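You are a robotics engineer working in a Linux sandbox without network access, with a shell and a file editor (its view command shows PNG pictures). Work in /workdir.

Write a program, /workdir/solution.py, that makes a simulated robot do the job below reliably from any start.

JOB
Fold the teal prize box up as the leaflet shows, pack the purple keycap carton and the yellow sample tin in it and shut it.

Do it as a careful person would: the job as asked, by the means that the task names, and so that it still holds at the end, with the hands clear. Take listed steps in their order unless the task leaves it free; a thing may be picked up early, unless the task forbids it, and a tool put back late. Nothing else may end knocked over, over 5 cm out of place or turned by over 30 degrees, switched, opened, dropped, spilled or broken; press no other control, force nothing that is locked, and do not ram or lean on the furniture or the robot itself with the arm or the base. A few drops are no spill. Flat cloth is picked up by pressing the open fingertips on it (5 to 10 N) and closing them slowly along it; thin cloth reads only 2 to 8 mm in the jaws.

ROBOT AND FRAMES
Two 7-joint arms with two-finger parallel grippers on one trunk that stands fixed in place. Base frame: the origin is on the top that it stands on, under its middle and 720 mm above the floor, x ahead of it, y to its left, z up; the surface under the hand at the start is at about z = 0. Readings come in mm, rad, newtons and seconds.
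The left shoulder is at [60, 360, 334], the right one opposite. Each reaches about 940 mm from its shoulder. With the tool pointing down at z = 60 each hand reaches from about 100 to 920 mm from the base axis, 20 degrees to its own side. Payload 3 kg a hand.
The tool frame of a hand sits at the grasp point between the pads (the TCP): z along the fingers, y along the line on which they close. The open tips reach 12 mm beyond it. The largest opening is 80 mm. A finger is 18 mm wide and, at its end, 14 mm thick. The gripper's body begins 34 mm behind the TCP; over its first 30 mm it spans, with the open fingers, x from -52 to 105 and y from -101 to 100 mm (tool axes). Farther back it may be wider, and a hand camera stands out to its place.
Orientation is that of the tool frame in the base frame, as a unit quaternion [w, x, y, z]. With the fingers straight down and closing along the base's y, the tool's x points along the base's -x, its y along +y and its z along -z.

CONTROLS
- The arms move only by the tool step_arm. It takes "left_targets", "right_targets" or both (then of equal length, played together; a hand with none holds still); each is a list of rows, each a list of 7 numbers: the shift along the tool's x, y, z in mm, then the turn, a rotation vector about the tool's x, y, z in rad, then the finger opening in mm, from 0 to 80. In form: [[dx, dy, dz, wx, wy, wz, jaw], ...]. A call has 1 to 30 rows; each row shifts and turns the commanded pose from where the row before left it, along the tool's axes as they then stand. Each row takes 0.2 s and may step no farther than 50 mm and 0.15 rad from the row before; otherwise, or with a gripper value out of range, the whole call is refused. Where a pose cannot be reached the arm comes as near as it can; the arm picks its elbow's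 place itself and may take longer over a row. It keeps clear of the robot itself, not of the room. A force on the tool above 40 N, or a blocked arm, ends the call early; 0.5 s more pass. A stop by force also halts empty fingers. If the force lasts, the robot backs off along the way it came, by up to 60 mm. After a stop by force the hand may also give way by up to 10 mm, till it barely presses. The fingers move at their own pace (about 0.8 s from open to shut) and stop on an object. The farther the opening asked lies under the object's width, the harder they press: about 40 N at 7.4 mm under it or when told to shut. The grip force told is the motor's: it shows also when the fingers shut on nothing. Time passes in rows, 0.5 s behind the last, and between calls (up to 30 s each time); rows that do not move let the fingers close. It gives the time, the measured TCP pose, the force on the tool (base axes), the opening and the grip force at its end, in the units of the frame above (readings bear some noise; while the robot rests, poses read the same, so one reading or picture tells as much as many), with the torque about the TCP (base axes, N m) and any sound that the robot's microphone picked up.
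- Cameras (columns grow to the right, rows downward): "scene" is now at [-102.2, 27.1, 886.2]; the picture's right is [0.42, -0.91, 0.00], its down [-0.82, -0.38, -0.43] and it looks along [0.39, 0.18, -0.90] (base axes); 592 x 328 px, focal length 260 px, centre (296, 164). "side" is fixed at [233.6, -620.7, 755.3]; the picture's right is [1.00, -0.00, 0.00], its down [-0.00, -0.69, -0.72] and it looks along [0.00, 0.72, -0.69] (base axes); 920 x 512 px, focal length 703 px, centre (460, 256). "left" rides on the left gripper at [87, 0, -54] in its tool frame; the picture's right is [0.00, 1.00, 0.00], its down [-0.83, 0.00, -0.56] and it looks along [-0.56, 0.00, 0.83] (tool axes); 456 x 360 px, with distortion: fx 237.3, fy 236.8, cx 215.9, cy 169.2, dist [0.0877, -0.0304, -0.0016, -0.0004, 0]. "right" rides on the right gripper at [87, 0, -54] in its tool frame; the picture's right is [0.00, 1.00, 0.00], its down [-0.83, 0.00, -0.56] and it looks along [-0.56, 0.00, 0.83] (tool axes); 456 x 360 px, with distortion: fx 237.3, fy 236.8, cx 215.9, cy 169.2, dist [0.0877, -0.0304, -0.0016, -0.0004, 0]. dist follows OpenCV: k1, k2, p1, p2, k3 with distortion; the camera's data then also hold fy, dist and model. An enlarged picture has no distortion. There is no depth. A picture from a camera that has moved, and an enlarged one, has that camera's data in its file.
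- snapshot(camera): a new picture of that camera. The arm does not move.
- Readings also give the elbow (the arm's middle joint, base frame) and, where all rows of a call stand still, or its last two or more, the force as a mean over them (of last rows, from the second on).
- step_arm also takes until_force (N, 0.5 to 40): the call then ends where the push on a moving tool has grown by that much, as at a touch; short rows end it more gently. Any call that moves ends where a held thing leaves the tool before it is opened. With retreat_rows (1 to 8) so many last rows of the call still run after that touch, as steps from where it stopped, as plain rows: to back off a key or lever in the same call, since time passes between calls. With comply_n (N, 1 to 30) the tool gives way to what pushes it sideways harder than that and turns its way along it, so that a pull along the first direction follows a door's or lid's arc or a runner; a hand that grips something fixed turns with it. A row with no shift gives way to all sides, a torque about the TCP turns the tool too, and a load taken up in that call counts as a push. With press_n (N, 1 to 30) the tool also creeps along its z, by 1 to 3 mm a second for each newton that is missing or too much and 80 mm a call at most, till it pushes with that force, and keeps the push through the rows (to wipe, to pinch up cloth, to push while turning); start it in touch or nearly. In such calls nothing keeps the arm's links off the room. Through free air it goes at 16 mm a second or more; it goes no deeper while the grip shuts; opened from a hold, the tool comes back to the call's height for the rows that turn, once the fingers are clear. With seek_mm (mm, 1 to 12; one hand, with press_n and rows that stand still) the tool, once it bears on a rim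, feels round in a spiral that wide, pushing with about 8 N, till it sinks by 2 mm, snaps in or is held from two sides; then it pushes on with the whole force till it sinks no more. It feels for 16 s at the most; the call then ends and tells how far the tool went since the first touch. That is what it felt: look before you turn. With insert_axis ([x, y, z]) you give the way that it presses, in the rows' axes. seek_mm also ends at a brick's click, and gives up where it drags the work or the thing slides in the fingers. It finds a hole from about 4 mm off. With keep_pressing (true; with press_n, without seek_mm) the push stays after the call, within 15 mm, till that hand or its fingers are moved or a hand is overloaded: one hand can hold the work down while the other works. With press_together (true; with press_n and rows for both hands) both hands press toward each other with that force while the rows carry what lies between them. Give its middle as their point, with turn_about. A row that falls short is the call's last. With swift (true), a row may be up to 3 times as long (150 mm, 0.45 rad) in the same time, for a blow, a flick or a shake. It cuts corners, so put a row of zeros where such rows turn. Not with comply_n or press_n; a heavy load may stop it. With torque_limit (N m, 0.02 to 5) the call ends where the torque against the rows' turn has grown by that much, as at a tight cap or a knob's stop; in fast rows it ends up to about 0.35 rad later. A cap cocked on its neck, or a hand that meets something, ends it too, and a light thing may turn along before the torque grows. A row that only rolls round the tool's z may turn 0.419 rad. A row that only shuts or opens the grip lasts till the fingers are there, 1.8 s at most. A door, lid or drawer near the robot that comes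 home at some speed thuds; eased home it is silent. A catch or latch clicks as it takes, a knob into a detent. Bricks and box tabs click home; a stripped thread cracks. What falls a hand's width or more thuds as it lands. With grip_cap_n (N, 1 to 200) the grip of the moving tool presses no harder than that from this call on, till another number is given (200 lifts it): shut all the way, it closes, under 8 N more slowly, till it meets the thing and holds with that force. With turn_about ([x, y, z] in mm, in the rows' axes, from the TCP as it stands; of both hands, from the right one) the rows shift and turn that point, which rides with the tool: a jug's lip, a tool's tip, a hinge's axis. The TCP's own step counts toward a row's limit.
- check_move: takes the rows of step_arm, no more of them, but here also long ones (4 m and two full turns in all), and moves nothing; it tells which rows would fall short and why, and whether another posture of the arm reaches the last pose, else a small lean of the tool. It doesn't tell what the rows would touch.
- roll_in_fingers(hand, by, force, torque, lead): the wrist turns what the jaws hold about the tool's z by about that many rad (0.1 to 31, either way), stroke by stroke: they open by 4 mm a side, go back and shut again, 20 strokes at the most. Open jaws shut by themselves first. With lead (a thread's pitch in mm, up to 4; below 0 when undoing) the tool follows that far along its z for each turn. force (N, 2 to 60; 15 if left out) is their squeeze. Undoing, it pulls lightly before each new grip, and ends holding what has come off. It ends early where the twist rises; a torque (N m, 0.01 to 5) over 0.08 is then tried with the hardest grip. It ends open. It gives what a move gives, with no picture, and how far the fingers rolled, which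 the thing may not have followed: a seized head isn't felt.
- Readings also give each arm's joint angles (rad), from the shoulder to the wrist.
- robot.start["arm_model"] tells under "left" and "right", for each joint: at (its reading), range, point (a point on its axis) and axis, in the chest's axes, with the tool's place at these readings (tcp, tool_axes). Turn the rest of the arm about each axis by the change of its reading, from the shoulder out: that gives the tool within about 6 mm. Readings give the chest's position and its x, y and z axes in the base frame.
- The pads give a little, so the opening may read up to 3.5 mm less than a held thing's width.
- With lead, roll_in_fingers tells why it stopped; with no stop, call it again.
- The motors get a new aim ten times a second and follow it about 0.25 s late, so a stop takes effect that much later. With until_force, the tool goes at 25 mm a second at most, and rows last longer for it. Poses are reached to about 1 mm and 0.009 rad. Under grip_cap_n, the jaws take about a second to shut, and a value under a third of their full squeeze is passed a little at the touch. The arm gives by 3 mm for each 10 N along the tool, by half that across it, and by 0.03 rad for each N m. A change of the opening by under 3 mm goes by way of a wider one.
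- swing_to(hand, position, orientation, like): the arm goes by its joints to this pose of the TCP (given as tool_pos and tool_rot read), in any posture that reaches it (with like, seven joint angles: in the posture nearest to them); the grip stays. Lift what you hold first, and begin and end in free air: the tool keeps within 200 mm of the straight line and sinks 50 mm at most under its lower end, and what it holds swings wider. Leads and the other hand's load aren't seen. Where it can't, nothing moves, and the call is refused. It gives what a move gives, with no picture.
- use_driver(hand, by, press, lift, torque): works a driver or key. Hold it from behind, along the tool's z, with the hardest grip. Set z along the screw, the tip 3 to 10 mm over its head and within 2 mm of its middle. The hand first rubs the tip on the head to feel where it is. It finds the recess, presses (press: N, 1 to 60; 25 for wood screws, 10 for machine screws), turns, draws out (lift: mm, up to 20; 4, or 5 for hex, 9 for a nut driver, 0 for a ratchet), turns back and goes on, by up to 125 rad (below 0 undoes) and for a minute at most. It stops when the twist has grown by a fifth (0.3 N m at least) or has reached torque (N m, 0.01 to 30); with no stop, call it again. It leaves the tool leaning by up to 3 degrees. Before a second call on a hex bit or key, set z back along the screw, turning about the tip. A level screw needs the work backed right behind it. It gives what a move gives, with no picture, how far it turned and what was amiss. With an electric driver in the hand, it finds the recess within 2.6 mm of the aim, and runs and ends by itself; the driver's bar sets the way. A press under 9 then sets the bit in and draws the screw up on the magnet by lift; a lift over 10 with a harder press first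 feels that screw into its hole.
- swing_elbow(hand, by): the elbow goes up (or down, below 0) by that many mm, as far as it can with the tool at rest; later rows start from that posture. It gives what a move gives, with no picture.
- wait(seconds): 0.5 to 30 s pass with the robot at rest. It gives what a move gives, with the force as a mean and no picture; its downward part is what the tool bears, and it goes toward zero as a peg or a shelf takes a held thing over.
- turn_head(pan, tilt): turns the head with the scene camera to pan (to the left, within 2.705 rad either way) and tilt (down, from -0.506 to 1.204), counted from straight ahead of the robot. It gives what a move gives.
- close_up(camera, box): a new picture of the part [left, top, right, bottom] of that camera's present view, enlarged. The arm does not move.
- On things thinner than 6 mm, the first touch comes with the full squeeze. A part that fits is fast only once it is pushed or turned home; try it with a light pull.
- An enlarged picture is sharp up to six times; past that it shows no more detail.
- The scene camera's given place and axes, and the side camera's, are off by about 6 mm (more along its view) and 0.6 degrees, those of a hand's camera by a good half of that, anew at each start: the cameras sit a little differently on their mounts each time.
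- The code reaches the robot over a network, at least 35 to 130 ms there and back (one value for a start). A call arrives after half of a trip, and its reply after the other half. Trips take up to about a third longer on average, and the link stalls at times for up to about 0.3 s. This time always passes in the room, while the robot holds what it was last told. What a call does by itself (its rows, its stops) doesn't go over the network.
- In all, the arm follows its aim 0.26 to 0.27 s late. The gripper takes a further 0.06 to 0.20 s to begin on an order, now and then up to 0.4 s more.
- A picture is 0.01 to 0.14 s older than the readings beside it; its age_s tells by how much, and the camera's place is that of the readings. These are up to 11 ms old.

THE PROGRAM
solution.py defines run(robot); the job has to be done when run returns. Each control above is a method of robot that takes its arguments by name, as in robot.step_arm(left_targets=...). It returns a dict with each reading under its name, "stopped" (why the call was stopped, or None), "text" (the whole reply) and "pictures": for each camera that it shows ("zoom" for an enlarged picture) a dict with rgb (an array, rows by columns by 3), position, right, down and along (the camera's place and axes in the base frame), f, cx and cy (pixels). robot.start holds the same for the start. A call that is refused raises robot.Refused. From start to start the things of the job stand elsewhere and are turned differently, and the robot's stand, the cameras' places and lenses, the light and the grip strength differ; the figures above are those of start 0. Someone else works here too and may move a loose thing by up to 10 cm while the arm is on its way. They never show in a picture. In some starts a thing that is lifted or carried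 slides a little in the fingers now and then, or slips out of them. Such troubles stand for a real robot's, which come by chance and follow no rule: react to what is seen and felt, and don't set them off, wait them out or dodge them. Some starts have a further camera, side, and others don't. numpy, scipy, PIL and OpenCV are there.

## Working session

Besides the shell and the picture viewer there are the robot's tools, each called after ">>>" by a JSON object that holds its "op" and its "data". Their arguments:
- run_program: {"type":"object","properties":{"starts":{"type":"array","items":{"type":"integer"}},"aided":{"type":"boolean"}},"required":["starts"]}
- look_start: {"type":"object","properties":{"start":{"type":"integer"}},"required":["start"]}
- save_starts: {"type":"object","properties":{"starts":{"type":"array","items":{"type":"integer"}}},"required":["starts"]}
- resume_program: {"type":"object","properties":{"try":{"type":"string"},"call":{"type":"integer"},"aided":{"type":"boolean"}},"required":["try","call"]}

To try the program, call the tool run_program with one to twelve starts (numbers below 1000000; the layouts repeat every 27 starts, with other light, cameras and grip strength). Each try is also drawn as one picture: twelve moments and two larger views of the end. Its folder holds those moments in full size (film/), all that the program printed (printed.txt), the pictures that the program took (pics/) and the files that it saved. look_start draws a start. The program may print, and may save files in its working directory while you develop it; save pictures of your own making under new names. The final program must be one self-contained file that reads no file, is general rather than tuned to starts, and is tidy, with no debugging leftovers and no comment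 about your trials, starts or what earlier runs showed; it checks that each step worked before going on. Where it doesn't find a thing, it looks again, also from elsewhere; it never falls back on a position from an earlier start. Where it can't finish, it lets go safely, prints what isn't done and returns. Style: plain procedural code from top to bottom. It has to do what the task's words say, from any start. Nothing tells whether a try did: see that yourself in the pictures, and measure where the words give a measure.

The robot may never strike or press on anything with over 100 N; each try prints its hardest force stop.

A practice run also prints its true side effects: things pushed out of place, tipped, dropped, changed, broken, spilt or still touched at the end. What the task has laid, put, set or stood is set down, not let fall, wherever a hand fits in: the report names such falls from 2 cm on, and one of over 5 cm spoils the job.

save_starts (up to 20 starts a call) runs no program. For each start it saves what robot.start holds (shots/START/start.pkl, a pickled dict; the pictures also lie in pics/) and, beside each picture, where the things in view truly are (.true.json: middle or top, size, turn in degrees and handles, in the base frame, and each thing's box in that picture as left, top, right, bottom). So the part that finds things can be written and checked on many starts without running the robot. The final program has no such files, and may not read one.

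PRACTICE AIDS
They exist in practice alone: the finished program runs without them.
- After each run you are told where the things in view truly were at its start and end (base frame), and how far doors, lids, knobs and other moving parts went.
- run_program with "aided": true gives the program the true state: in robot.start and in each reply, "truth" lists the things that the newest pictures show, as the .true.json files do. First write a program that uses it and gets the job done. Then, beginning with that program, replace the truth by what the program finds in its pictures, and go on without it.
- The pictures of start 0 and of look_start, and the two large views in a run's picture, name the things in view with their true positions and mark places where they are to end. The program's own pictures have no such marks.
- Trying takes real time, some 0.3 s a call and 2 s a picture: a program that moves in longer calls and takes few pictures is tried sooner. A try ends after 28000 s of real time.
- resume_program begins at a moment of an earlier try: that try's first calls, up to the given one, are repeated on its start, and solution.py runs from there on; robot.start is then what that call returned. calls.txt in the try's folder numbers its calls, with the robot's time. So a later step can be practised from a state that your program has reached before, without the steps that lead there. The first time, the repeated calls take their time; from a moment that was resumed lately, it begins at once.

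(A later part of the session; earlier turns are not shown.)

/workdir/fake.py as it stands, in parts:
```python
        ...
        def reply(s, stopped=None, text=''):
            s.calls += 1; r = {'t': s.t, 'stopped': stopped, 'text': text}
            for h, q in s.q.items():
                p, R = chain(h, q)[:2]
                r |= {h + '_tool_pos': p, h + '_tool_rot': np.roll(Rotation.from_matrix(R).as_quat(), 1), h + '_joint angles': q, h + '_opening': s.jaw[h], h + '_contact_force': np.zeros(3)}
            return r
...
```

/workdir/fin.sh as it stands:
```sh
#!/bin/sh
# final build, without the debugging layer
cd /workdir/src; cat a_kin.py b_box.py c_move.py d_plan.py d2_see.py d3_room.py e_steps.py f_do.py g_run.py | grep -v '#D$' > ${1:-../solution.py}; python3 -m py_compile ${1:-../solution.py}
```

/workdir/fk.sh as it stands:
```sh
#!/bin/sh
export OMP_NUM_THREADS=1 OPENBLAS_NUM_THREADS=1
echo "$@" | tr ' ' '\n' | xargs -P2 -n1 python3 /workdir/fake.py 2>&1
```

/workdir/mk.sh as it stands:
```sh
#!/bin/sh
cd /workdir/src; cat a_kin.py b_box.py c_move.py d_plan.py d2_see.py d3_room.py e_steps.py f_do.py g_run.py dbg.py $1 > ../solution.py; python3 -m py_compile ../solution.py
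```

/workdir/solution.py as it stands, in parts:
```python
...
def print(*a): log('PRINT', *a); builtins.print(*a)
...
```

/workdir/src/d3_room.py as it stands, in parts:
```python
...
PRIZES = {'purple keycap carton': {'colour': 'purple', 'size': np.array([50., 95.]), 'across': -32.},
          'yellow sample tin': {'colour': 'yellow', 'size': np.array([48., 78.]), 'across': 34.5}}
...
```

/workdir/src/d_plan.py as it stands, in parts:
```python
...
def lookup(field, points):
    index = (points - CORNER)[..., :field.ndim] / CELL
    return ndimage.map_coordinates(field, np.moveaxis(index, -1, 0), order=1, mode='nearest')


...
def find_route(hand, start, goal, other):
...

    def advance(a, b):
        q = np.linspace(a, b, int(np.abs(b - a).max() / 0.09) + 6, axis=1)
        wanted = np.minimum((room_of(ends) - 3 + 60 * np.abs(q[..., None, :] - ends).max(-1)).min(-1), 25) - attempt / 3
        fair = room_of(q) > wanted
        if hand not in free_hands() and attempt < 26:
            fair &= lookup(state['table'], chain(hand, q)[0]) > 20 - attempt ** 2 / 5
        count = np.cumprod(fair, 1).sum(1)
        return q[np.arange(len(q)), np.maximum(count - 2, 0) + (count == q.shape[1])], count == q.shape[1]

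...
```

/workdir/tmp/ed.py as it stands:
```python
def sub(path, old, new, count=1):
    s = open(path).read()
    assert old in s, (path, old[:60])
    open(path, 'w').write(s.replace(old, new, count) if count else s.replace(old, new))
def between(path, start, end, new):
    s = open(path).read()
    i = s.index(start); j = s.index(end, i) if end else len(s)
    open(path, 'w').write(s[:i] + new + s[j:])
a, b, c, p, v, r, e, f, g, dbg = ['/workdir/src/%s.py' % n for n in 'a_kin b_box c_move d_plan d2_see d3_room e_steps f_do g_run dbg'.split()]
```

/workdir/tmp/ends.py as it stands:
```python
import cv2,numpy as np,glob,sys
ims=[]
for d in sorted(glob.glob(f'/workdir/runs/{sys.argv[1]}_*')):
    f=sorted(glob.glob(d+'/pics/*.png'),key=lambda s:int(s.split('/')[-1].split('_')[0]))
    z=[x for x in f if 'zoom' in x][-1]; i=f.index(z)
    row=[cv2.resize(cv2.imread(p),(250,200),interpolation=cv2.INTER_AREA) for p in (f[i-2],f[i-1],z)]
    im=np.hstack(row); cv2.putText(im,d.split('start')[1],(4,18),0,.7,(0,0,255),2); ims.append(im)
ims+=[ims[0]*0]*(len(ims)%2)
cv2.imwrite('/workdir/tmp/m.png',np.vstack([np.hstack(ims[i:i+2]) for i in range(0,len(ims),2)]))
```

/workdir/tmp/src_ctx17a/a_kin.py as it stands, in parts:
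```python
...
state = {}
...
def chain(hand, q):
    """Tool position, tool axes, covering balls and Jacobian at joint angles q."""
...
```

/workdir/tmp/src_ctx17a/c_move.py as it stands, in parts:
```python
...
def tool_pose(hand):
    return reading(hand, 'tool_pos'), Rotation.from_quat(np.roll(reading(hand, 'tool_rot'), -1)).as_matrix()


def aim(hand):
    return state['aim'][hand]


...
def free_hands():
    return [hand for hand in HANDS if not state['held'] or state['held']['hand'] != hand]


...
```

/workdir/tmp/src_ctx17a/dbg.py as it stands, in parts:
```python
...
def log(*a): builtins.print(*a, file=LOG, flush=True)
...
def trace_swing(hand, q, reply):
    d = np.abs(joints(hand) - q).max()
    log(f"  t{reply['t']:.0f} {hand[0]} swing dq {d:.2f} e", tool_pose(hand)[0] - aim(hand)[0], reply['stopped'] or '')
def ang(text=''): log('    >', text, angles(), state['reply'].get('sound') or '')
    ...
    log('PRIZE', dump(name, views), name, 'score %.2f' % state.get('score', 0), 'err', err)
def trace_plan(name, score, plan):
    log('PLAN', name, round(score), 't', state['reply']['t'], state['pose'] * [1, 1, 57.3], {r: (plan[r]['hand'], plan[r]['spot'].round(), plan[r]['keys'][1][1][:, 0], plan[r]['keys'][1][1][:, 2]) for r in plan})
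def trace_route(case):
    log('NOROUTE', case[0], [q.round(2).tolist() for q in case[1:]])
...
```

```bash
cd /workdir && PYTHONPATH=tmp python3 - <<'E'
from ed import *
sub(p,'''        if hand not in free_hands() and attempt < 26:
            fair &= lookup(state['table'], chain(hand, q)[0]) > 20 - attempt ** 2 / 5
''','''        if hand not in free_hands() and attempt < 16:
            fair &= over_table(q) > min(20, *over_table(ends) - 20) - attempt ** 2 / 3
''')
sub(p,'''    def advance(a, b):
''','''    def over_table(q):
        return lookup(state['table'], chain(hand, q)[0])

    def advance(a, b):
''')
sub(dbg,'''{q} ''' if False else '''swing dq {d:.2f} e", tool_pose(hand)[0] - aim(hand)[0], reply['stopped'] or '')''','''swing dq {d:.2f} e", tool_pose(hand)[0] - aim(hand)[0], reply['stopped'] or '', *([q.round(2).tolist(), aim(hand)[0]] if state['held'] else []))''')
sub(dbg,'''def trace_plan(name, score, plan):
''','''def trace_plan(name, score, plan):
    if name in PRIZES: log('  Q', plan['worker']['q'][0].round(2).tolist())
''')
E
./mk.sh; ./fk.sh 4 7;  awk '/PLAN yellow/{p=1} p' tmp/fake/log4.txt | head -24 | cut -c1-200 | tail -12; awk '/PLAN yellow/{p=1} p' tmp/fake/log7.txt | grep "swing.*\[.*\[.*\[" | cut -c1-200
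```

```text
7 sim 1242 calls 625 cpu 76: ~94 LS12 ~120 RS19 RBE14 ~130 LFE20 LBE15 ~86 RFE19 ~272 FW14 ~56 IW12 ~111 BW22 LLW12 ~535 ~202 RLW20 ~204 LF18 PKC21 (10, 14, 0) [tab 154 z 156] YST22 (-45, -26, 13) [tab 27 z 561] YST23 (0, 0, 0) [tab 110 z 215] ~471 L22 OK
4 sim 1228 calls 621 cpu 82: ~176 ~173 LS20 ~176 RS21 ~114 LBE21 RBE13 RFE11 ~70 LFE22 ~84 FW14 ~113 IW20 ~126 BW22 ~594 LF22 LLW19 ~215 RLW21 ~96 PKC22 (0, 14, 0) [tab 195 z 138] YST16 (-10, 0, 0) [tab -213 z 921] ~333 L17 OK
  t1083 r [-254.1  -40.6   26.3] e [ 0. -0. -0.] F [0. 0. 0.] j 48  
    > gripped  
  t1085 r [-254.1  -40.6   88.5] e [ 0. -0.  0.] F [0. 0. 0.] j 48  
  t1087 r swing dq 0.00 e [0. 0. 0.]  [0.01, -1.29, 1.76, 2.19, 1.07, 1.2, -1.16] [-16.  126.5 105.4]
  t1090 r swing dq 0.00 e [0. 0. 0.]  [0.48, -1.63, 1.18, 1.93, 0.27, 0.82, -1.4] [-318.5  113.2  544.6]
  t1092 r swing dq 0.00 e [0. 0. 0.]  [0.38, -1.59, 0.37, 1.9, -0.18, 0.9, -0.9] [-130.5 -209.3  921.7]
  t1095 r swing dq 0.00 e [0. 0. 0.]  [0.12, -1.48, 0.27, 2.08, 0.43, 1.01, 0.08] [  74.9 -156.9  859.5]
  t1097 r swing dq 0.00 e [0. 0. 0.]  [-0.2, -0.68, 1.0, 2.29, 0.17, 1.12, 0.09] [369.9 -15.1 403.3]
  t1100 r swing dq 0.00 e [0. 0. 0.]  [-0.51, 0.12, 1.73, 2.49, -0.1, 1.23, 0.1] [175.9 -34.2 180. ]
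  t1102 r swing dq 0.00 e [0. 0. 0.]  [-0.82, 1.3, 1.59, 2.79, -1.28, 1.35, 1.38] [200.4 -83.8 127.5]
  t1103 r [ 34.5   6.1 127.5] e [-0.  0. -0.] F [0. 0. 0.] j 48  
  t1104 r [34.5  6.1 92.5] e [-0. -0.  0.] F [0. 0. 0.] j 48  
  t1074 l swing dq 0.00 e [0. 0. 0.]  [0.93, -0.7, 1.63, 2.83, 0.28, 1.16, -0.67] [-25.3 165.3 127.5]
  t1076 l swing dq 0.00 e [0. 0. 0.]  [1.42, -0.53, 0.9, 2.76, 0.07, 1.47, -0.51] [-50.4 173.1 220.4]
  t1079 l swing dq 0.00 e [0. 0. 0.]  [2.12, -1.63, 0.88, 2.65, -0.61, 1.79, -0.82] [-47.9 317.5 561. ]
  t1081 l swing dq 0.00 e [0. 0. 0.]  [1.03, -1.19, 0.59, 2.5, -0.4, 1.61, -0.71] [101.3 133.9 539.6]
  t1084 l swing dq 0.00 e [0. 0. 0.]  [-0.06, -0.74, 0.29, 2.35, -0.2, 1.43, -0.61] [403.2 312.4 495.1]
  t1086 l swing dq 0.00 e [0. 0. 0.]  [0.56, -0.01, -0.42, 2.33, -0.1, 1.2, -0.8] [479.9 318.2 224.9]
  t1089 l swing dq 0.00 e [0. 0. 0.]  [1.18, 0.72, -1.14, 2.32, -0.0, 0.97, -1.0] [493.6 448.3 125.7]
  t1125 l swing dq 0.00 e [0. 0. 0.]  [0.19, 0.05, -0.01, 2.56, -0.0, 0.53, 0.66] [503.8 278.4 149.4]
  t1127 l swing dq 0.00 e [0. 0. 0.]  [0.66, -0.1, -0.02, 2.52, -0.0, 0.72, -0.32] [423.5  87.8 215.1]
  t1130 l swing dq 0.00 e [0. 0. 0.]  [1.25, 0.2, -0.0, 2.43, 0.0, 0.51, -1.33] [ 217.  -105.4  126.2]
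```

```bash
cd /workdir && ./fin.sh && cp -r src tmp/src_ctx17b && wc solution.py && grep -nE "\blog\(|\bang\(|trace_|SABOTAGE|pickle|open\(|#D|truth" solution.py; python3 -m pyflakes solution.py 2>&1 | head; python3 - <<'E'
import ast,builtins,re
src=open('/workdir/solution.py').read(); t=ast.parse(src)
defs={n.name for n in ast.walk(t) if isinstance(n,(ast.FunctionDef,ast.ClassDef))}
stores={n.id for n in ast.walk(t) if isinstance(n,ast.Name) and isinstance(n.ctx,ast.Store)}|{a.arg for n in ast.walk(t) if isinstance(n,ast.arguments) for a in n.args+n.kwonlyargs+[x for x in (n.vararg,n.kwarg) if x]}|{n.name for n in ast.walk(t) if isinstance(n,ast.ExceptHandler)}
imps={(a.asname or a.name) for n in ast.walk(t) if isinstance(n,(ast.Import,ast.ImportFrom)) for a in n.names}
loads={n.id for n in ast.walk(t) if isinstance(n,ast.Name) and isinstance(n.ctx,ast.Load)}
print('undefined',loads-defs-stores-imps-set(dir(builtins)))
top={x.id for n in t.body if isinstance(n,ast.Assign) for tg in n.targets for x in ast.walk(tg) if isinstance(x,ast.Name)}
print('unused',(defs|imps|top)-loads)
keys=set(re.findall(r"state\['([^']+)'\]",src)); print({k:len(re.findall(r"'%s'|\b%s="%(k,k),src)) for k in keys if len(re.findall(r"'%s'|\b%s="%(k,k),src))<3})
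print(max(map(len,src.split('\n'))))
E
grep -n "#" solution.py; head -12 solution.py
```

```text
  2143  14055 105745 solution.py
928:            inner, outer = np.log(at_pixels(view['rgb'], pixels) / state['whites'][view['camera']] + 15).swapaxes(0, 1)
python3.13: No module named pyflakes
undefined set()
unused {'run'}
{'reply': 2, 'tries': 2}
165
11:# Lengths are in mm. Folding angles and leans are in degrees, all other angles in radians.
31:# ---------------------------------------------------------------- the arms
140:# ---------------------------------------------------------------- the box
141:# Box axes: u across, v toward the lid, from the middle of the floor. A pose is x, y and the direction of u.
210:# ---------------------------------------------------------------- moving
363:# ---------------------------------------------------------------- planning
627:# ---------------------------------------------------------------- pictures
743:# ---------------------------------------------------------------- seeing the box
865:# ---------------------------------------------------------------- seeing the room
986:# ---------------------------------------------------------------- looking
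1129:# ---------------------------------------------------------------- what each step asks of the two hands
1431:# ---------------------------------------------------------------- where the box can go
1522:# ---------------------------------------------------------------- working on the box
1916:# ---------------------------------------------------------------- the job
import re
from collections import Counter
from contextlib import suppress

import cv2
import numpy as np
from scipy import ndimage, sparse
from scipy.sparse import csgraph
from scipy.spatial.transform import Rotation

# Lengths are in mm. Folding angles and leans are in degrees, all other angles in radians.
```

>>> {"op": "run_program", "data": {"starts": [104,101,103,105,107,109,111,113,115,117,119,121], "aided": false}}

```text
start 104: the program ran to its end; ended at 1441 s after 775 calls; force stops 0; side effects: none; picture: runs/087_start104/film.png
truly, at the start (base frame, mm): teal prize box middle [121.0, 161.0, 2.0], turned -83.0 degrees; purple keycap carton middle [94.0, 625.0, 16.0], turned -34.0 degrees; teal prize box inside top [122.0, 161.0, 3.0], turned -83.0 degrees; yellow sample tin middle [162.0, 579.0, 16.0], turned -34.0 degrees; leaflet middle [648.0, 267.0, 133.0], turned -90.0 degrees; teal prize box lid flap middle [413.0, 195.0, 2.0], turned to -0.0 degrees (shut 90.0, open 0.0); prizes board middle [121.0, 593.0, 4.0], turned -34.0 degrees; teal prize box right lid wing middle [336.0, 80.0, 2.0], turned to 0.0 degrees (shut 90.0, open 0.0); teal prize box lid middle [321.0, 184.0, 2.0], turned to -0.0 degrees (shut 90.0, open 0.0); orange t-shirt middle [358.0, 668.0, 28.0]; teal t-shirt middle [606.0, -289.0, 28.0]
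truly, at the end (base frame, mm): teal prize box middle [399.0, 257.0, 2.0], turned 180.0 degrees; purple keycap carton middle [436.0, 253.0, 12.0], turned -2.0 degrees; teal prize box inside top [399.0, 255.0, 3.0], turned 180.0 degrees; orange t-shirt middle [358.0, 668.0, 28.0]
truly, parts that move: teal prize box lid flap turns from 90 (shut) to 0 (open) degrees: -0 at the start, -0.1 to 111.7 on the way, 84.9 at the end; teal prize box right lid wing turns from 90 (shut) to 0 (open) degrees: 0 at the start, 0 to 160.2 on the way, 94.1 at the end; teal prize box lid turns from 90 (shut) to 0 (open) degrees: -0 at the start, -0.5 to 94.8 on the way, 94.8 at the end; teal prize box left lid wing turns from 90 (shut) to 0 (open) degrees: 0 at the start, 0 to 160.4 on the way, 94.2 at the end; teal prize box left back ear turns from 90 (shut) to 0 (open) degrees: 0 at the start, -15.8 to 143.1 on the way, 89.5 at the end; teal prize box right back ear turns from 90 (shut) to 0 (open) degrees: 0 at the start, -14 to 145.5 on the way, 89.6 at the end; teal prize box back wall turns from 90 (shut) to 0 (open) degrees: -0 at the start, -1.7 to 90.5 on the way, 87.8 at the end; teal prize box right side turns from 90 (shut) to 0 (open) degrees: -0 at the start, -0 to 141.4 on the way, 89.7 at the end
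yellow sample tin: the yellow sample tin slipped out of the fingers
The box is folded, packed and shut.

start 101: the program ran to its end; ended at 1409 s after 728 calls; force stops 0; side effects: none; picture: runs/087_start101/film.png
truly, at the start (base frame, mm): teal prize box middle [245.0, 186.0, 2.0], turned 139.0 degrees; purple keycap carton middle [475.0, 14.0, 16.0], turned 135.0 degrees; teal prize box inside top [244.0, 185.0, 3.0], turned 139.0 degrees; yellow sample tin middle [416.0, 72.0, 16.0], turned 135.0 degrees; prizes board middle [455.0, 51.0, 4.0], turned 135.0 degrees; teal prize box inner wall middle [352.0, 309.0, 2.0], turned to 0.0 degrees (shut 90.0, open 0.0); teal prize box left front ear middle [400.0, 187.0, 2.0], turned to -0.0 degrees (shut 90.0, open 0.0); teal prize box left side middle [333.0, 110.0, 2.0], turned to -0.0 degrees (shut 90.0, open 0.0); teal prize box wall top middle [333.0, 287.0, 2.0], turned to 0.0 degrees (shut 90.0, open 0.0); teal prize box front wall middle [313.0, 264.0, 2.0], turned to -0.0 degrees (shut 90.0, open 0.0); teal prize box left back ear middle [266.0, 33.0, 2.0], turned to 0.0 degrees (shut 90.0, open 0.0); teal prize box right front ear middle [225.0, 340.0, 2.0], turned to -0.0 degrees (shut 90.0, open 0.0); orange t-shirt middle [361.0, -231.0, 28.0]
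truly, at the end (base frame, mm): teal prize box middle [343.0, 225.0, 2.0], turned -40.0 degrees; purple keycap carton middle [322.0, 252.0, 12.0], turned -40.0 degrees; teal prize box inside top [344.0, 226.0, 3.0], turned -40.0 degrees; yellow sample tin middle [372.0, 207.0, 12.0], turned -40.0 degrees
truly, parts that move: teal prize box inner wall turns from 90 (shut) to 0 (open) degrees: 0 at the start, 0 to 108.6 on the way, 90.3 at the end; teal prize box left front ear turns from 90 (shut) to 0 (open) degrees: -0 at the start, -16.3 to 143.7 on the way, 89.6 at the end; teal prize box left side turns from 90 (shut) to 0 (open) degrees: -0 at the start, -0 to 142.1 on the way, 89.7 at the end; teal prize box wall top turns from 90 (shut) to 0 (open) degrees: 0 at the start, -0.5 to 97.1 on the way, 88.9 at the end; teal prize box front wall turns from 90 (shut) to 0 (open) degrees: -0 at the start, -0.2 to 90.6 on the way, 89.5 at the end; teal prize box left back ear turns from 90 (shut) to 0 (open) degrees: 0 at the start, -16.3 to 143.9 on the way, 89.5 at the end; teal prize box right front ear turns from 90 (shut) to 0 (open) degrees: -0 at the start, -18 to 142.8 on the way, 89.6 at the end; teal prize box back wall turns from 90 (shut) to 0 (open) degrees: 0 at the start, -1.7 to 90.5 on the way, 87.8 at the end
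The box is folded, packed and shut.

start 103: the program ran to its end; ended at 1509 s after 814 calls; force stops 1, the hardest at 40 N; side effects: none; picture: runs/087_start103/film.png
truly, at the start (base frame, mm): teal prize box middle [167.0, 177.0, 2.0], turned -125.0 degrees; purple keycap carton middle [148.0, 614.0, 16.0], turned -165.0 degrees; teal prize box inside top [169.0, 176.0, 3.0], turned -125.0 degrees; yellow sample tin middle [69.0, 593.0, 16.0], turned -165.0 degrees; leaflet middle [616.0, 138.0, 133.0], turned -96.0 degrees; teal prize box lid flap middle [408.0, 8.0, 2.0], turned to -0.0 degrees (shut 90.0, open 0.0); teal prize box lid middle [332.0, 62.0, 2.0], turned to 0.0 degrees (shut 90.0, open 0.0); teal prize box left lid wing middle [395.0, 146.0, 2.0], turned to 0.0 degrees (shut 90.0, open 0.0); teal prize box right lid wing middle [274.0, -26.0, 2.0], turned to 0.0 degrees (shut 90.0, open 0.0); teal prize box back wall middle [252.0, 118.0, 2.0], turned to 0.0 degrees (shut 90.0, open 0.0); teal prize box left back ear middle [318.0, 213.0, 2.0], turned to 0.0 degrees (shut 90.0, open 0.0); prizes board middle [106.0, 615.0, 4.0], turned -165.0 degrees; folded purple t-shirt middle [371.0, -281.0, 31.0], turned -89.0 degrees; teal t-shirt middle [606.0, -289.0, 28.0]; teal prize box right back ear middle [185.0, 24.0, 2.0], turned to 0.0 degrees (shut 90.0, open 0.0); folded purple t-shirt middle [364.0, -276.0, 10.0], turned -91.0 degrees
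truly, at the end (base frame, mm): teal prize box middle [362.0, 101.0, 2.0], turned -10.0 degrees; purple keycap carton middle [326.0, 109.0, 12.0], turned 172.0 degrees; teal prize box inside top [363.0, 103.0, 3.0], turned -10.0 degrees; yellow sample tin middle [397.0, 99.0, 12.0], turned 171.0 degrees; orange t-shirt middle [358.0, 669.0, 28.0]
truly, parts that move: teal prize box lid flap turns from 90 (shut) to 0 (open) degrees: -0 at the start, -0 to 106.2 on the way, 84.9 at the end; teal prize box lid turns from 90 (shut) to 0 (open) degrees: 0 at the start, -1.1 to 94.9 on the way, 94.8 at the end; teal prize box left lid wing turns from 90 (shut) to 0 (open) degrees: 0 at the start, 0 to 160.8 on the way, 94.5 at the end; teal prize box right lid wing turns from 90 (shut) to 0 (open) degrees: 0 at the start, 0 to 156.2 on the way, 91.9 at the end; teal prize box back wall turns from 90 (shut) to 0 (open) degrees: 0 at the start, -1.6 to 90.5 on the way, 87.8 at the end; teal prize box left back ear turns from 90 (shut) to 0 (open) degrees: 0 at the start, -9.6 to 142.9 on the way, 89.5 at the end; teal prize box right back ear turns from 90 (shut) to 0 (open) degrees: 0 at the start, -10.9 to 145.6 on the way, 89.5 at the end; teal prize box left side turns from 90 (shut) to 0 (open) degrees: -0 at the start, -0 to 139.3 on the way, 89.7 at the end
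purple keycap carton: the fingers are not beside the purple keycap carton
The box is folded, packed and shut.

start 105: the program ran to its end; ended at 1430 s after 780 calls; force stops 1, the hardest at 40 N; side effects: none; picture: runs/087_start105/film.png
truly, at the start (base frame, mm): teal prize box middle [197.0, -72.0, 2.0], turned -91.0 degrees; purple keycap carton middle [146.0, 222.0, 16.0], turned -114.0 degrees; teal prize box inside top [198.0, -72.0, 3.0], turned -91.0 degrees; yellow sample tin middle [114.0, 147.0, 16.0], turned -114.0 degrees; leaflet middle [620.0, -65.0, 133.0], turned -90.0 degrees; teal prize box lid flap middle [491.0, -77.0, 2.0], turned to -0.0 degrees (shut 90.0, open 0.0); orange t-shirt middle [358.0, 368.0, 28.0]; teal prize box left lid wing middle [403.0, 30.0, 2.0], turned to 0.0 degrees (shut 90.0, open 0.0); teal prize box lid middle [398.0, -75.0, 2.0], turned to 0.0 degrees (shut 90.0, open 0.0); teal prize box left back ear middle [301.0, 42.0, 2.0], turned to 0.0 degrees (shut 90.0, open 0.0); teal prize box right lid wing middle [399.0, -181.0, 2.0], turned to 0.0 degrees (shut 90.0, open 0.0); teal prize box back wall middle [300.0, -74.0, 2.0], turned to 0.0 degrees (shut 90.0, open 0.0); teal prize box right back ear middle [297.0, -189.0, 2.0], turned to 0.0 degrees (shut 90.0, open 0.0); teal prize box left side middle [199.0, 45.0, 2.0], turned to -0.0 degrees (shut 90.0, open 0.0)
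truly, at the end (base frame, mm): teal prize box middle [402.0, -178.0, 2.0], turned 0.0 degrees; purple keycap carton middle [365.0, -178.0, 12.0], turned 1.0 degrees; yellow sample tin middle [436.0, -165.0, 12.0], turned -1.0 degrees; folded purple t-shirt middle [370.0, -581.0, 31.0], turned -89.0 degrees
truly, parts that move: teal prize box lid flap turns from 90 (shut) to 0 (open) degrees: -0 at the start, -0 to 115.2 on the way, 84.9 at the end; teal prize box left lid wing turns from 90 (shut) to 0 (open) degrees: 0 at the start, 0 to 160.3 on the way, 94.2 at the end; teal prize box lid turns from 90 (shut) to 0 (open) degrees: 0 at the start, -1.4 to 94.8 on the way, 94.8 at the end; teal prize box left back ear turns from 90 (shut) to 0 (open) degrees: 0 at the start, -16.1 to 143.1 on the way, 89.5 at the end; teal prize box right lid wing turns from 90 (shut) to 0 (open) degrees: 0 at the start, 0 to 163.3 on the way, 95.8 at the end; teal prize box back wall turns from 90 (shut) to 0 (open) degrees: 0 at the start, -1.5 to 90.5 on the way, 87.8 at the end; teal prize box right back ear turns from 90 (shut) to 0 (open) degrees: 0 at the start, -16.7 to 145.8 on the way, 89.5 at the end; teal prize box left side turns from 90 (shut) to 0 (open) degrees: -0 at the start, -0 to 142 on the way, 89.7 at the end
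The box is folded, packed and shut.

start 107: the program ran to its end; ended at 1437 s after 752 calls; force stops 0; side effects: none; picture: runs/087_start107/film.png
truly, at the start (base frame, mm): teal prize box middle [222.0, 128.0, 2.0], turned 135.0 degrees; purple keycap carton middle [124.0, 595.0, 16.0], turned -157.0 degrees; teal prize box inside top [221.0, 126.0, 3.0], turned 135.0 degrees; yellow sample tin middle [49.0, 563.0, 16.0], turned -157.0 degrees; leaflet middle [627.0, 84.0, 133.0], turned -96.0 degrees; teal prize box left front ear middle [377.0, 119.0, 2.0], turned to -0.0 degrees (shut 90.0, open 0.0); prizes board middle [83.0, 590.0, 4.0], turned -157.0 degrees; teal prize box left side middle [305.0, 46.0, 2.0], turned to -0.0 degrees (shut 90.0, open 0.0); teal prize box inner wall middle [336.0, 243.0, 2.0], turned to 0.0 degrees (shut 90.0, open 0.0); teal prize box wall top middle [316.0, 222.0, 2.0], turned to 0.0 degrees (shut 90.0, open 0.0); teal prize box front wall middle [295.0, 201.0, 2.0], turned to -0.0 degrees (shut 90.0, open 0.0); orange t-shirt middle [358.0, 668.0, 28.0]
truly, at the end (base frame, mm): teal prize box middle [480.0, 419.0, 2.0], turned 150.0 degrees; purple keycap carton middle [501.0, 385.0, 12.0], turned -30.0 degrees; yellow sample tin middle [452.0, 438.0, 12.0], turned -30.0 degrees; orange t-shirt middle [358.0, 668.0, 28.0]
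truly, parts that move: teal prize box left front ear turns from 90 (shut) to 0 (open) degrees: -0 at the start, -13.7 to 146.3 on the way, 89.6 at the end; teal prize box left side turns from 90 (shut) to 0 (open) degrees: -0 at the start, -0 to 141.2 on the way, 89.7 at the end; teal prize box inner wall turns from 90 (shut) to 0 (open) degrees: 0 at the start, 0 to 107.8 on the way, 93.5 at the end; teal prize box wall top turns from 90 (shut) to 0 (open) degrees: 0 at the start, -0.7 to 98.1 on the way, 86.8 at the end; teal prize box front wall turns from 90 (shut) to 0 (open) degrees: -0 at the start, -0.1 to 90.6 on the way, 89.5 at the end; teal prize box right front ear turns from 90 (shut) to 0 (open) degrees: -0 at the start, -14.8 to 143 on the way, 89.6 at the end; teal prize box right side turns from 90 (shut) to 0 (open) degrees: -0 at the start, -0 to 141.8 on the way, 89.7 at the end; teal prize box back wall turns from 90 (shut) to 0 (open) degrees: 0 at the start, -1.7 to 90.5 on the way, 87.8 at the end
The box is folded, packed and shut.

start 109: the program ran to its end; ended at 1709 s after 908 calls; force stops 0; side effects: none; picture: runs/087_start109/film.png
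truly, at the start (base frame, mm): teal prize box middle [97.0, 168.0, 2.0], turned -80.0 degrees; purple keycap carton middle [176.0, 603.0, 16.0], turned 175.0 degrees; teal prize box inside top [98.0, 168.0, 3.0], turned -80.0 degrees; yellow sample tin middle [94.0, 610.0, 16.0], turned 175.0 degrees; leaflet middle [619.0, 151.0, 133.0], turned -90.0 degrees; teal t-shirt middle [606.0, -289.0, 28.0]; prizes board middle [137.0, 619.0, 4.0], turned 175.0 degrees; teal prize box lid flap middle [387.0, 217.0, 2.0], turned to -0.0 degrees (shut 90.0, open 0.0); teal prize box right lid wing middle [316.0, 98.0, 2.0], turned to 0.0 degrees (shut 90.0, open 0.0); orange t-shirt middle [358.0, 668.0, 28.0]
truly, at the end (base frame, mm): teal prize box middle [381.0, 238.0, 2.0], turned 180.0 degrees; purple keycap carton middle [414.0, 235.0, 12.0], turned 179.0 degrees; teal prize box inside top [381.0, 237.0, 3.0], turned 180.0 degrees; yellow sample tin middle [346.0, 237.0, 12.0], turned -1.0 degrees; orange t-shirt middle [358.0, 668.0, 28.0]; prizes board middle [137.0, 619.0, 4.0], turned 175.0 degrees
truly, parts that move: teal prize box lid flap turns from 90 (shut) to 0 (open) degrees: -0 at the start, -0 to 113.1 on the way, 84.9 at the end; teal prize box right lid wing turns from 90 (shut) to 0 (open) degrees: 0 at the start, 0 to 157.9 on the way, 92.6 at the end; teal prize box lid turns from 90 (shut) to 0 (open) degrees: -0 at the start, -0.6 to 94.9 on the way, 94.9 at the end; teal prize box right back ear turns from 90 (shut) to 0 (open) degrees: 0 at the start, -11.2 to 144.8 on the way, 89.5 at the end; teal prize box back wall turns from 90 (shut) to 0 (open) degrees: -0 at the start, -1.8 to 90.5 on the way, 87.8 at the end; teal prize box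 right side turns from 90 (shut) to 0 (open) degrees: -0 at the start, -0 to 140.1 on the way, 89.7 at the end; teal prize box left lid wing turns from 90 (shut) to 0 (open) degrees: 0 at the start, 0 to 161.5 on the way, 94.5 at the end; teal prize box left back ear turns from 90 (shut) to 0 (open) degrees: 0 at the start, -14.1 to 142.9 on the way, 89.5 at the end
The box is folded, packed and shut.

start 111: the program ran to its end; ended at 1253 s after 701 calls; force stops 0; side effects: none; picture: runs/087_start111/film.png
truly, at the start (base frame, mm): teal prize box middle [189.0, 204.0, 2.0], turned 127.0 degrees; purple keycap carton middle [530.0, -47.0, 16.0], turned -171.0 degrees; teal prize box inside top [188.0, 203.0, 3.0], turned 127.0 degrees; yellow sample tin middle [449.0, -60.0, 16.0], turned -171.0 degrees; orange t-shirt middle [432.0, -301.0, 28.0]; teal prize box inner wall middle [319.0, 302.0, 2.0], turned to 0.0 degrees (shut 90.0, open 0.0); teal prize box wall top middle [296.0, 284.0, 2.0], turned to 0.0 degrees (shut 90.0, open 0.0); teal prize box front wall middle [272.0, 267.0, 2.0], turned to -0.0 degrees (shut 90.0, open 0.0); prizes board middle [489.0, -41.0, 4.0], turned -171.0 degrees; teal prize box left front ear middle [341.0, 173.0, 2.0], turned to -0.0 degrees (shut 90.0, open 0.0)
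truly, at the end (base frame, mm): teal prize box middle [421.0, 147.0, 2.0], turned 0.0 degrees; purple keycap carton middle [383.0, 144.0, 12.0], turned 1.0 degrees; teal prize box inside top [421.0, 149.0, 3.0], turned 0.0 degrees; yellow sample tin middle [455.0, 153.0, 12.0], turned -180.0 degrees
truly, parts that move: teal prize box inner wall turns from 90 (shut) to 0 (open) degrees: 0 at the start, 0 to 110.1 on the way, 90.5 at the end; teal prize box wall top turns from 90 (shut) to 0 (open) degrees: 0 at the start, -0.2 to 98 on the way, 88.7 at the end; teal prize box front wall turns from 90 (shut) to 0 (open) degrees: -0 at the start, -1.3 to 90.6 on the way, 89.5 at the end; teal prize box left front ear turns from 90 (shut) to 0 (open) degrees: -0 at the start, -17.3 to 145.8 on the way, 89.6 at the end; teal prize box right front ear turns from 90 (shut) to 0 (open) degrees: -0 at the start, -14.1 to 144.5 on the way, 89.6 at the end; teal prize box left side turns from 90 (shut) to 0 (open) degrees: -0 at the start, -0.1 to 142.4 on the way, 89.7 at the end; teal prize box left back ear turns from 90 (shut) to 0 (open) degrees: 0 at the start, -17.2 to 147.5 on the way, 89.5 at the end; teal prize box back wall turns from 90 (shut) to 0 (open) degrees: 0 at the start, -1.6 to 90.5 on the way, 87.8 at the end
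right side: the left hand felt nothing where it should have
The box is folded, packed and shut.

start 113: the program ran to its end; ended at 1446 s after 755 calls; force stops 0; side effects: none; picture: runs/087_start113/film.png
truly, at the start (base frame, mm): teal prize box middle [57.0, -174.0, 2.0], turned -91.0 degrees; purple keycap carton middle [52.0, 176.0, 16.0], turned 4.0 degrees; teal prize box inside top [59.0, -174.0, 3.0], turned -91.0 degrees; yellow sample tin middle [134.0, 181.0, 16.0], turned 4.0 degrees; leaflet middle [588.0, -118.0, 133.0], turned -93.0 degrees; teal t-shirt middle [556.0, -639.0, 28.0]; folded purple t-shirt middle [321.0, -631.0, 31.0], turned -89.0 degrees; folded purple t-shirt middle [314.0, -626.0, 10.0], turned -91.0 degrees; teal prize box right lid wing middle [260.0, -282.0, 2.0], turned to 0.0 degrees (shut 90.0, open 0.0); teal prize box lid flap middle [352.0, -179.0, 2.0], turned to -0.0 degrees (shut 90.0, open 0.0)
truly, at the end (base frame, mm): teal prize box middle [360.0, -217.0, 2.0], turned 0.0 degrees; purple keycap carton middle [326.0, -210.0, 12.0], turned 1.0 degrees; teal prize box inside top [360.0, -215.0, 3.0], turned 0.0 degrees; yellow sample tin middle [394.0, -216.0, 12.0], turned 0.0 degrees; folded purple t-shirt middle [321.0, -631.0, 31.0], turned -89.0 degrees; folded purple t-shirt middle [314.0, -626.0, 10.0], turned -91.0 degrees
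truly, parts that move: teal prize box right lid wing turns from 90 (shut) to 0 (open) degrees: 0 at the start, 0 to 164.6 on the way, 96.8 at the end; teal prize box lid flap turns from 90 (shut) to 0 (open) degrees: -0 at the start, -0 to 105.2 on the way, 83.6 at the end; teal prize box left lid wing turns from 90 (shut) to 0 (open) degrees: 0 at the start, -0.1 to 159.9 on the way, 94 at the end; teal prize box lid turns from 90 (shut) to 0 (open) degrees: -0 at the start, -1.4 to 94.8 on the way, 94.8 at the end; teal prize box left back ear turns from 90 (shut) to 0 (open) degrees: 0 at the start, -16.7 to 144.5 on the way, 89.5 at the end; teal prize box back wall turns from 90 (shut) to 0 (open) degrees: -0 at the start, -1.6 to 90.5 on the way, 87.8 at the end; teal prize box left side turns from 90 (shut) to 0 (open) degrees: -0 at the start, -0 to 142.2 on the way, 89.7 at the end; teal prize box right back ear turns from 90 (shut) to 0 (open) degrees: 0 at the start, -11.9 to 146.5 on the way, 89.5 at the end
The box is folded, packed and shut.

start 115: the program ran to its end; ended at 1562 s after 839 calls; force stops 0; side effects: none; picture: runs/087_start115/film.png
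truly, at the start (base frame, mm): teal prize box middle [152.0, -163.0, 2.0], turned 162.0 degrees; purple keycap carton middle [37.0, 125.0, 16.0], turned 113.0 degrees; teal prize box inside top [152.0, -165.0, 3.0], turned 162.0 degrees; yellow sample tin middle [5.0, 201.0, 16.0], turned 113.0 degrees; leaflet middle [538.0, -280.0, 133.0], turned -95.0 degrees; teal prize box left back ear middle [231.0, -296.0, 2.0], turned to 0.0 degrees (shut 90.0, open 0.0); teal prize box left side middle [263.0, -199.0, 2.0], turned to -0.0 degrees (shut 90.0, open 0.0); teal prize box left lid wing middle [190.0, -390.0, 2.0], turned to 0.0 degrees (shut 90.0, open 0.0); teal prize box left front ear middle [294.0, -101.0, 2.0], turned to -0.0 degrees (shut 90.0, open 0.0); orange t-shirt middle [308.0, 269.0, 28.0]; teal prize box back wall middle [121.0, -261.0, 2.0], turned to 0.0 degrees (shut 90.0, open 0.0); teal prize box lid middle [91.0, -355.0, 2.0], turned to 0.0 degrees (shut 90.0, open 0.0)
truly, at the end (base frame, mm): teal prize box middle [564.0, 223.0, 2.0], turned -20.0 degrees; purple keycap carton middle [539.0, 249.0, 12.0], turned 159.0 degrees; teal prize box inside top [564.0, 225.0, 3.0], turned -20.0 degrees; yellow sample tin middle [597.0, 213.0, 12.0], turned 160.0 degrees; folded purple t-shirt middle [321.0, -681.0, 31.0], turned -89.0 degrees; folded purple t-shirt middle [314.0, -676.0, 10.0], turned -91.0 degrees
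truly, parts that move: teal prize box left back ear turns from 90 (shut) to 0 (open) degrees: 0 at the start, -10.4 to 144.9 on the way, 89.5 at the end; teal prize box left side turns from 90 (shut) to 0 (open) degrees: -0 at the start, -0 to 139.7 on the way, 89.7 at the end; teal prize box left lid wing turns from 90 (shut) to 0 (open) degrees: 0 at the start, 0 to 159.7 on the way, 93.4 at the end; teal prize box left front ear turns from 90 (shut) to 0 (open) degrees: -0 at the start, -10.4 to 145.4 on the way, 89.6 at the end; teal prize box back wall turns from 90 (shut) to 0 (open) degrees: 0 at the start, -1.6 to 90.5 on the way, 87.8 at the end; teal prize box lid turns from 90 (shut) to 0 (open) degrees: 0 at the start, -1.1 to 94.9 on the way, 94.8 at the end; teal prize box front wall turns from 90 (shut) to 0 (open) degrees: -0 at the start, -1 to 90.7 on the way, 89.5 at the end; teal prize box wall top turns from 90 (shut) to 0 (open) degrees: 0 at the start, -0.6 to 97.1 on the way, 87.8 at the end
The box is folded, packed and shut.

start 117: the program ran to its end; ended at 2657 s after 1490 calls; force stops 1, the hardest at 45 N; side effects: none; picture: runs/087_start117/film.png
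truly, at the start (base frame, mm): teal prize box middle [263.0, -258.0, 2.0], turned -147.0 degrees; purple keycap carton middle [168.0, 144.0, 16.0], turned 167.0 degrees; teal prize box inside top [264.0, -260.0, 3.0], turned -147.0 degrees; yellow sample tin middle [89.0, 163.0, 16.0], turned 167.0 degrees; teal prize box lid flap middle [423.0, -506.0, 2.0], turned to -0.0 degrees (shut 90.0, open 0.0); teal prize box lid middle [372.0, -428.0, 2.0], turned to 0.0 degrees (shut 90.0, open 0.0); leaflet middle [593.0, -135.0, 133.0], turned -97.0 degrees; teal prize box right lid wing middle [286.0, -487.0, 2.0], turned to 0.0 degrees (shut 90.0, open 0.0); folded purple t-shirt middle [371.0, -681.0, 31.0], turned -89.0 degrees; teal prize box left lid wing middle [463.0, -373.0, 2.0], turned to 0.0 degrees (shut 90.0, open 0.0); teal prize box back wall middle [319.0, -345.0, 2.0], turned to 0.0 degrees (shut 90.0, open 0.0); folded purple t-shirt middle [364.0, -676.0, 10.0], turned -91.0 degrees; teal prize box right back ear middle [221.0, -407.0, 2.0], turned to 0.0 degrees (shut 90.0, open 0.0); teal prize box left back ear middle [416.0, -282.0, 2.0], turned to 0.0 degrees (shut 90.0, open 0.0); teal t-shirt middle [606.0, -689.0, 28.0]; teal prize box right side middle [166.0, -321.0, 2.0], turned to -0.0 degrees (shut 90.0, open 0.0)
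truly, at the end (base frame, mm): teal prize box middle [340.0, -317.0, 2.0], turned 0.0 degrees; purple keycap carton middle [308.0, -337.0, 12.0], turned 1.0 degrees; teal prize box inside top [340.0, -316.0, 3.0], turned 0.0 degrees; yellow sample tin middle [360.0, -319.0, 12.0], turned 6.0 degrees; folded purple t-shirt middle [371.0, -681.0, 31.0], turned -89.0 degrees; folded purple t-shirt middle [364.0, -676.0, 10.0], turned -91.0 degrees
truly, parts that move: teal prize box lid flap turns from 90 (shut) to 0 (open) degrees: -0 at the start, -0.1 to 108.9 on the way, 62.7 at the end; teal prize box lid turns from 90 (shut) to 0 (open) degrees: 0 at the start, -0.5 to 129.9 on the way, 77.5 at the end; teal prize box right lid wing turns from 90 (shut) to 0 (open) degrees: 0 at the start, 0 to 160.6 on the way, 95.5 at the end; teal prize box left lid wing turns from 90 (shut) to 0 (open) degrees: 0 at the start, -0.1 to 160.4 on the way, 95 at the end; teal prize box back wall turns from 90 (shut) to 0 (open) degrees: 0 at the start, -1.6 to 29.2 on the way, 8.8 at the end; teal prize box right back ear turns from 90 (shut) to 0 (open) degrees: 0 at the start, -13 to 167.3 on the way, 100.4 at the end; teal prize box left back ear turns from 90 (shut) to 0 (open) degrees: 0 at the start, -12.6 to 146.1 on the way, 84.8 at the end; teal prize box right side turns from 90 (shut) to 0 (open) degrees: -0 at the start, -0 to 140.9 on the way, 88.8 at the end
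lid: the left hand was stopped, fell short or lost its hold
lid: the flap does not go in
Looking again, since the box is not to be found.
Looking again, since the box is not to be found.
Not finished, since a step would not work. Not done: lid.

start 119: the program ran to its end; ended at 1502 s after 782 calls; force stops 1, the hardest at 40 N; side effects: none; picture: runs/087_start119/film.png
truly, at the start (base frame, mm): teal prize box middle [103.0, 153.0, 2.0], turned 26.0 degrees; purple keycap carton middle [461.0, -51.0, 16.0], turned 85.0 degrees; teal prize box inside top [103.0, 155.0, 3.0], turned 26.0 degrees; yellow sample tin middle [468.0, 31.0, 16.0], turned 85.0 degrees; prizes board middle [477.0, -12.0, 4.0], turned 85.0 degrees; orange t-shirt middle [361.0, -301.0, 28.0]
truly, at the end (base frame, mm): teal prize box middle [322.0, 205.0, 2.0], turned -10.0 degrees; purple keycap carton middle [291.0, 216.0, 12.0], turned -10.0 degrees; teal prize box inside top [322.0, 206.0, 3.0], turned -10.0 degrees; yellow sample tin middle [359.0, 209.0, 12.0], turned -10.0 degrees
truly, parts that move: teal prize box right front ear turns from 90 (shut) to 0 (open) degrees: -0 at the start, -12 to 144.8 on the way, 89.6 at the end; teal prize box right side turns from 90 (shut) to 0 (open) degrees: -0 at the start, -0.1 to 140.4 on the way, 89.7 at the end; teal prize box front wall turns from 90 (shut) to 0 (open) degrees: -0 at the start, -1.1 to 90.6 on the way, 89.5 at the end; teal prize box wall top turns from 90 (shut) to 0 (open) degrees: 0 at the start, -0.6 to 97.9 on the way, 90.9 at the end; teal prize box inner wall turns from 90 (shut) to 0 (open) degrees: 0 at the start, 0 to 108.8 on the way, 89.4 at the end; teal prize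 box right back ear turns from 90 (shut) to 0 (open) degrees: 0 at the start, -12 to 145.8 on the way, 89.5 at the end; teal prize box left front ear turns from 90 (shut) to 0 (open) degrees: -0 at the start, -24.8 to 144.6 on the way, 89.6 at the end; teal prize box back wall turns from 90 (shut) to 0 (open) degrees: 0 at the start, -1.6 to 90.5 on the way, 87.8 at the end
The box is folded, packed and shut.

start 121: the program ran to its end; ended at 1679 s after 932 calls; force stops 1, the hardest at 41 N; side effects: none; picture: runs/087_start121/film.png
truly, at the start (base frame, mm): teal prize box middle [217.0, -172.0, 2.0], turned 167.0 degrees; purple keycap carton middle [123.0, 97.0, 16.0], turned 75.0 degrees; teal prize box inside top [216.0, -174.0, 3.0], turned 167.0 degrees; yellow sample tin middle [144.0, 177.0, 16.0], turned 75.0 degrees; leaflet middle [609.0, -193.0, 133.0], turned -86.0 degrees; teal prize box left back ear middle [306.0, -299.0, 2.0], turned to 0.0 degrees (shut 90.0, open 0.0); teal prize box left lid wing middle [272.0, -395.0, 2.0], turned to 0.0 degrees (shut 90.0, open 0.0); teal prize box left front ear middle [354.0, -99.0, 2.0], turned to -0.0 degrees (shut 90.0, open 0.0); orange t-shirt middle [358.0, 269.0, 28.0]; teal prize box left side middle [330.0, -199.0, 2.0], turned to -0.0 degrees (shut 90.0, open 0.0); teal prize box inner wall middle [255.0, -14.0, 2.0], turned to 0.0 degrees (shut 90.0, open 0.0); folded purple t-shirt middle [371.0, -681.0, 31.0], turned -89.0 degrees; teal prize box wall top middle [248.0, -43.0, 2.0], turned to 0.0 degrees (shut 90.0, open 0.0); folded purple t-shirt middle [364.0, -676.0, 10.0], turned -91.0 degrees; teal prize box lid middle [170.0, -368.0, 2.0], turned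 to 0.0 degrees (shut 90.0, open 0.0); teal prize box back wall middle [193.0, -273.0, 2.0], turned to 0.0 degrees (shut 90.0, open 0.0)
truly, at the end (base frame, mm): teal prize box middle [341.0, -276.0, 2.0], turned 0.0 degrees; purple keycap carton middle [304.0, -266.0, 12.0], turned -179.0 degrees; teal prize box inside top [341.0, -274.0, 3.0], turned 0.0 degrees; yellow sample tin middle [375.0, -271.0, 12.0], turned 180.0 degrees; folded purple t-shirt middle [371.0, -681.0, 31.0], turned -89.0 degrees; folded purple t-shirt middle [364.0, -676.0, 10.0], turned -91.0 degrees
truly, parts that move: teal prize box left back ear turns from 90 (shut) to 0 (open) degrees: 0 at the start, -18 to 145 on the way, 89.5 at the end; teal prize box left lid wing turns from 90 (shut) to 0 (open) degrees: 0 at the start, 0 to 159.1 on the way, 93.4 at the end; teal prize box left front ear turns from 90 (shut) to 0 (open) degrees: -0 at the start, -18 to 143 on the way, 89.6 at the end; teal prize box left side turns from 90 (shut) to 0 (open) degrees: -0 at the start, -0 to 142.7 on the way, 89.7 at the end; teal prize box inner wall turns from 90 (shut) to 0 (open) degrees: 0 at the start, 0 to 109.4 on the way, 92.8 at the end; teal prize box wall top turns from 90 (shut) to 0 (open) degrees: 0 at the start, -0.7 to 97.1 on the way, 86.4 at the end; teal prize box lid turns from 90 (shut) to 0 (open) degrees: 0 at the start, -1.5 to 94.9 on the way, 94.8 at the end; teal prize box back wall turns from 90 (shut) to 0 (open) degrees: 0 at the start, -1.7 to 90.5 on the way, 87.8 at the end
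front wall: the left hand was stopped, fell short or lost its hold
yellow sample tin: the yellow sample tin slipped out of the fingers
yellow sample tin: the yellow sample tin slipped out of the fingers
yellow sample tin: the right arm did not get to its place
yellow sample tin: the yellow sample tin is not where it was
The box is folded, packed and shut.
```

```bash
cd /workdir && cp solution.py tmp/final_087.py && python3 tmp/ends.py 087 && ls runs | grep ^087 | tr '\n' ' '; ls runs/087_start104 runs/087_start117 | head -20; tail -5 runs/087_start117/calls.txt
```

```text
087_start101 087_start103 087_start104 087_start105 087_start107 087_start109 087_start111 087_start113 087_start115 087_start117 087_start119 087_start121 runs/087_start104:
calls.txt
film
film.png
pics
printed.txt
solution.py

runs/087_start117:
calls.txt
film
film.png
pics
printed.txt
solution.py
1486 2650.3 s snapshot
1487 2653.2 s swing_to
1488 2653.2 s snapshot
1489 2655.4 s swing_to
1490 2657.4 s swing_to
```

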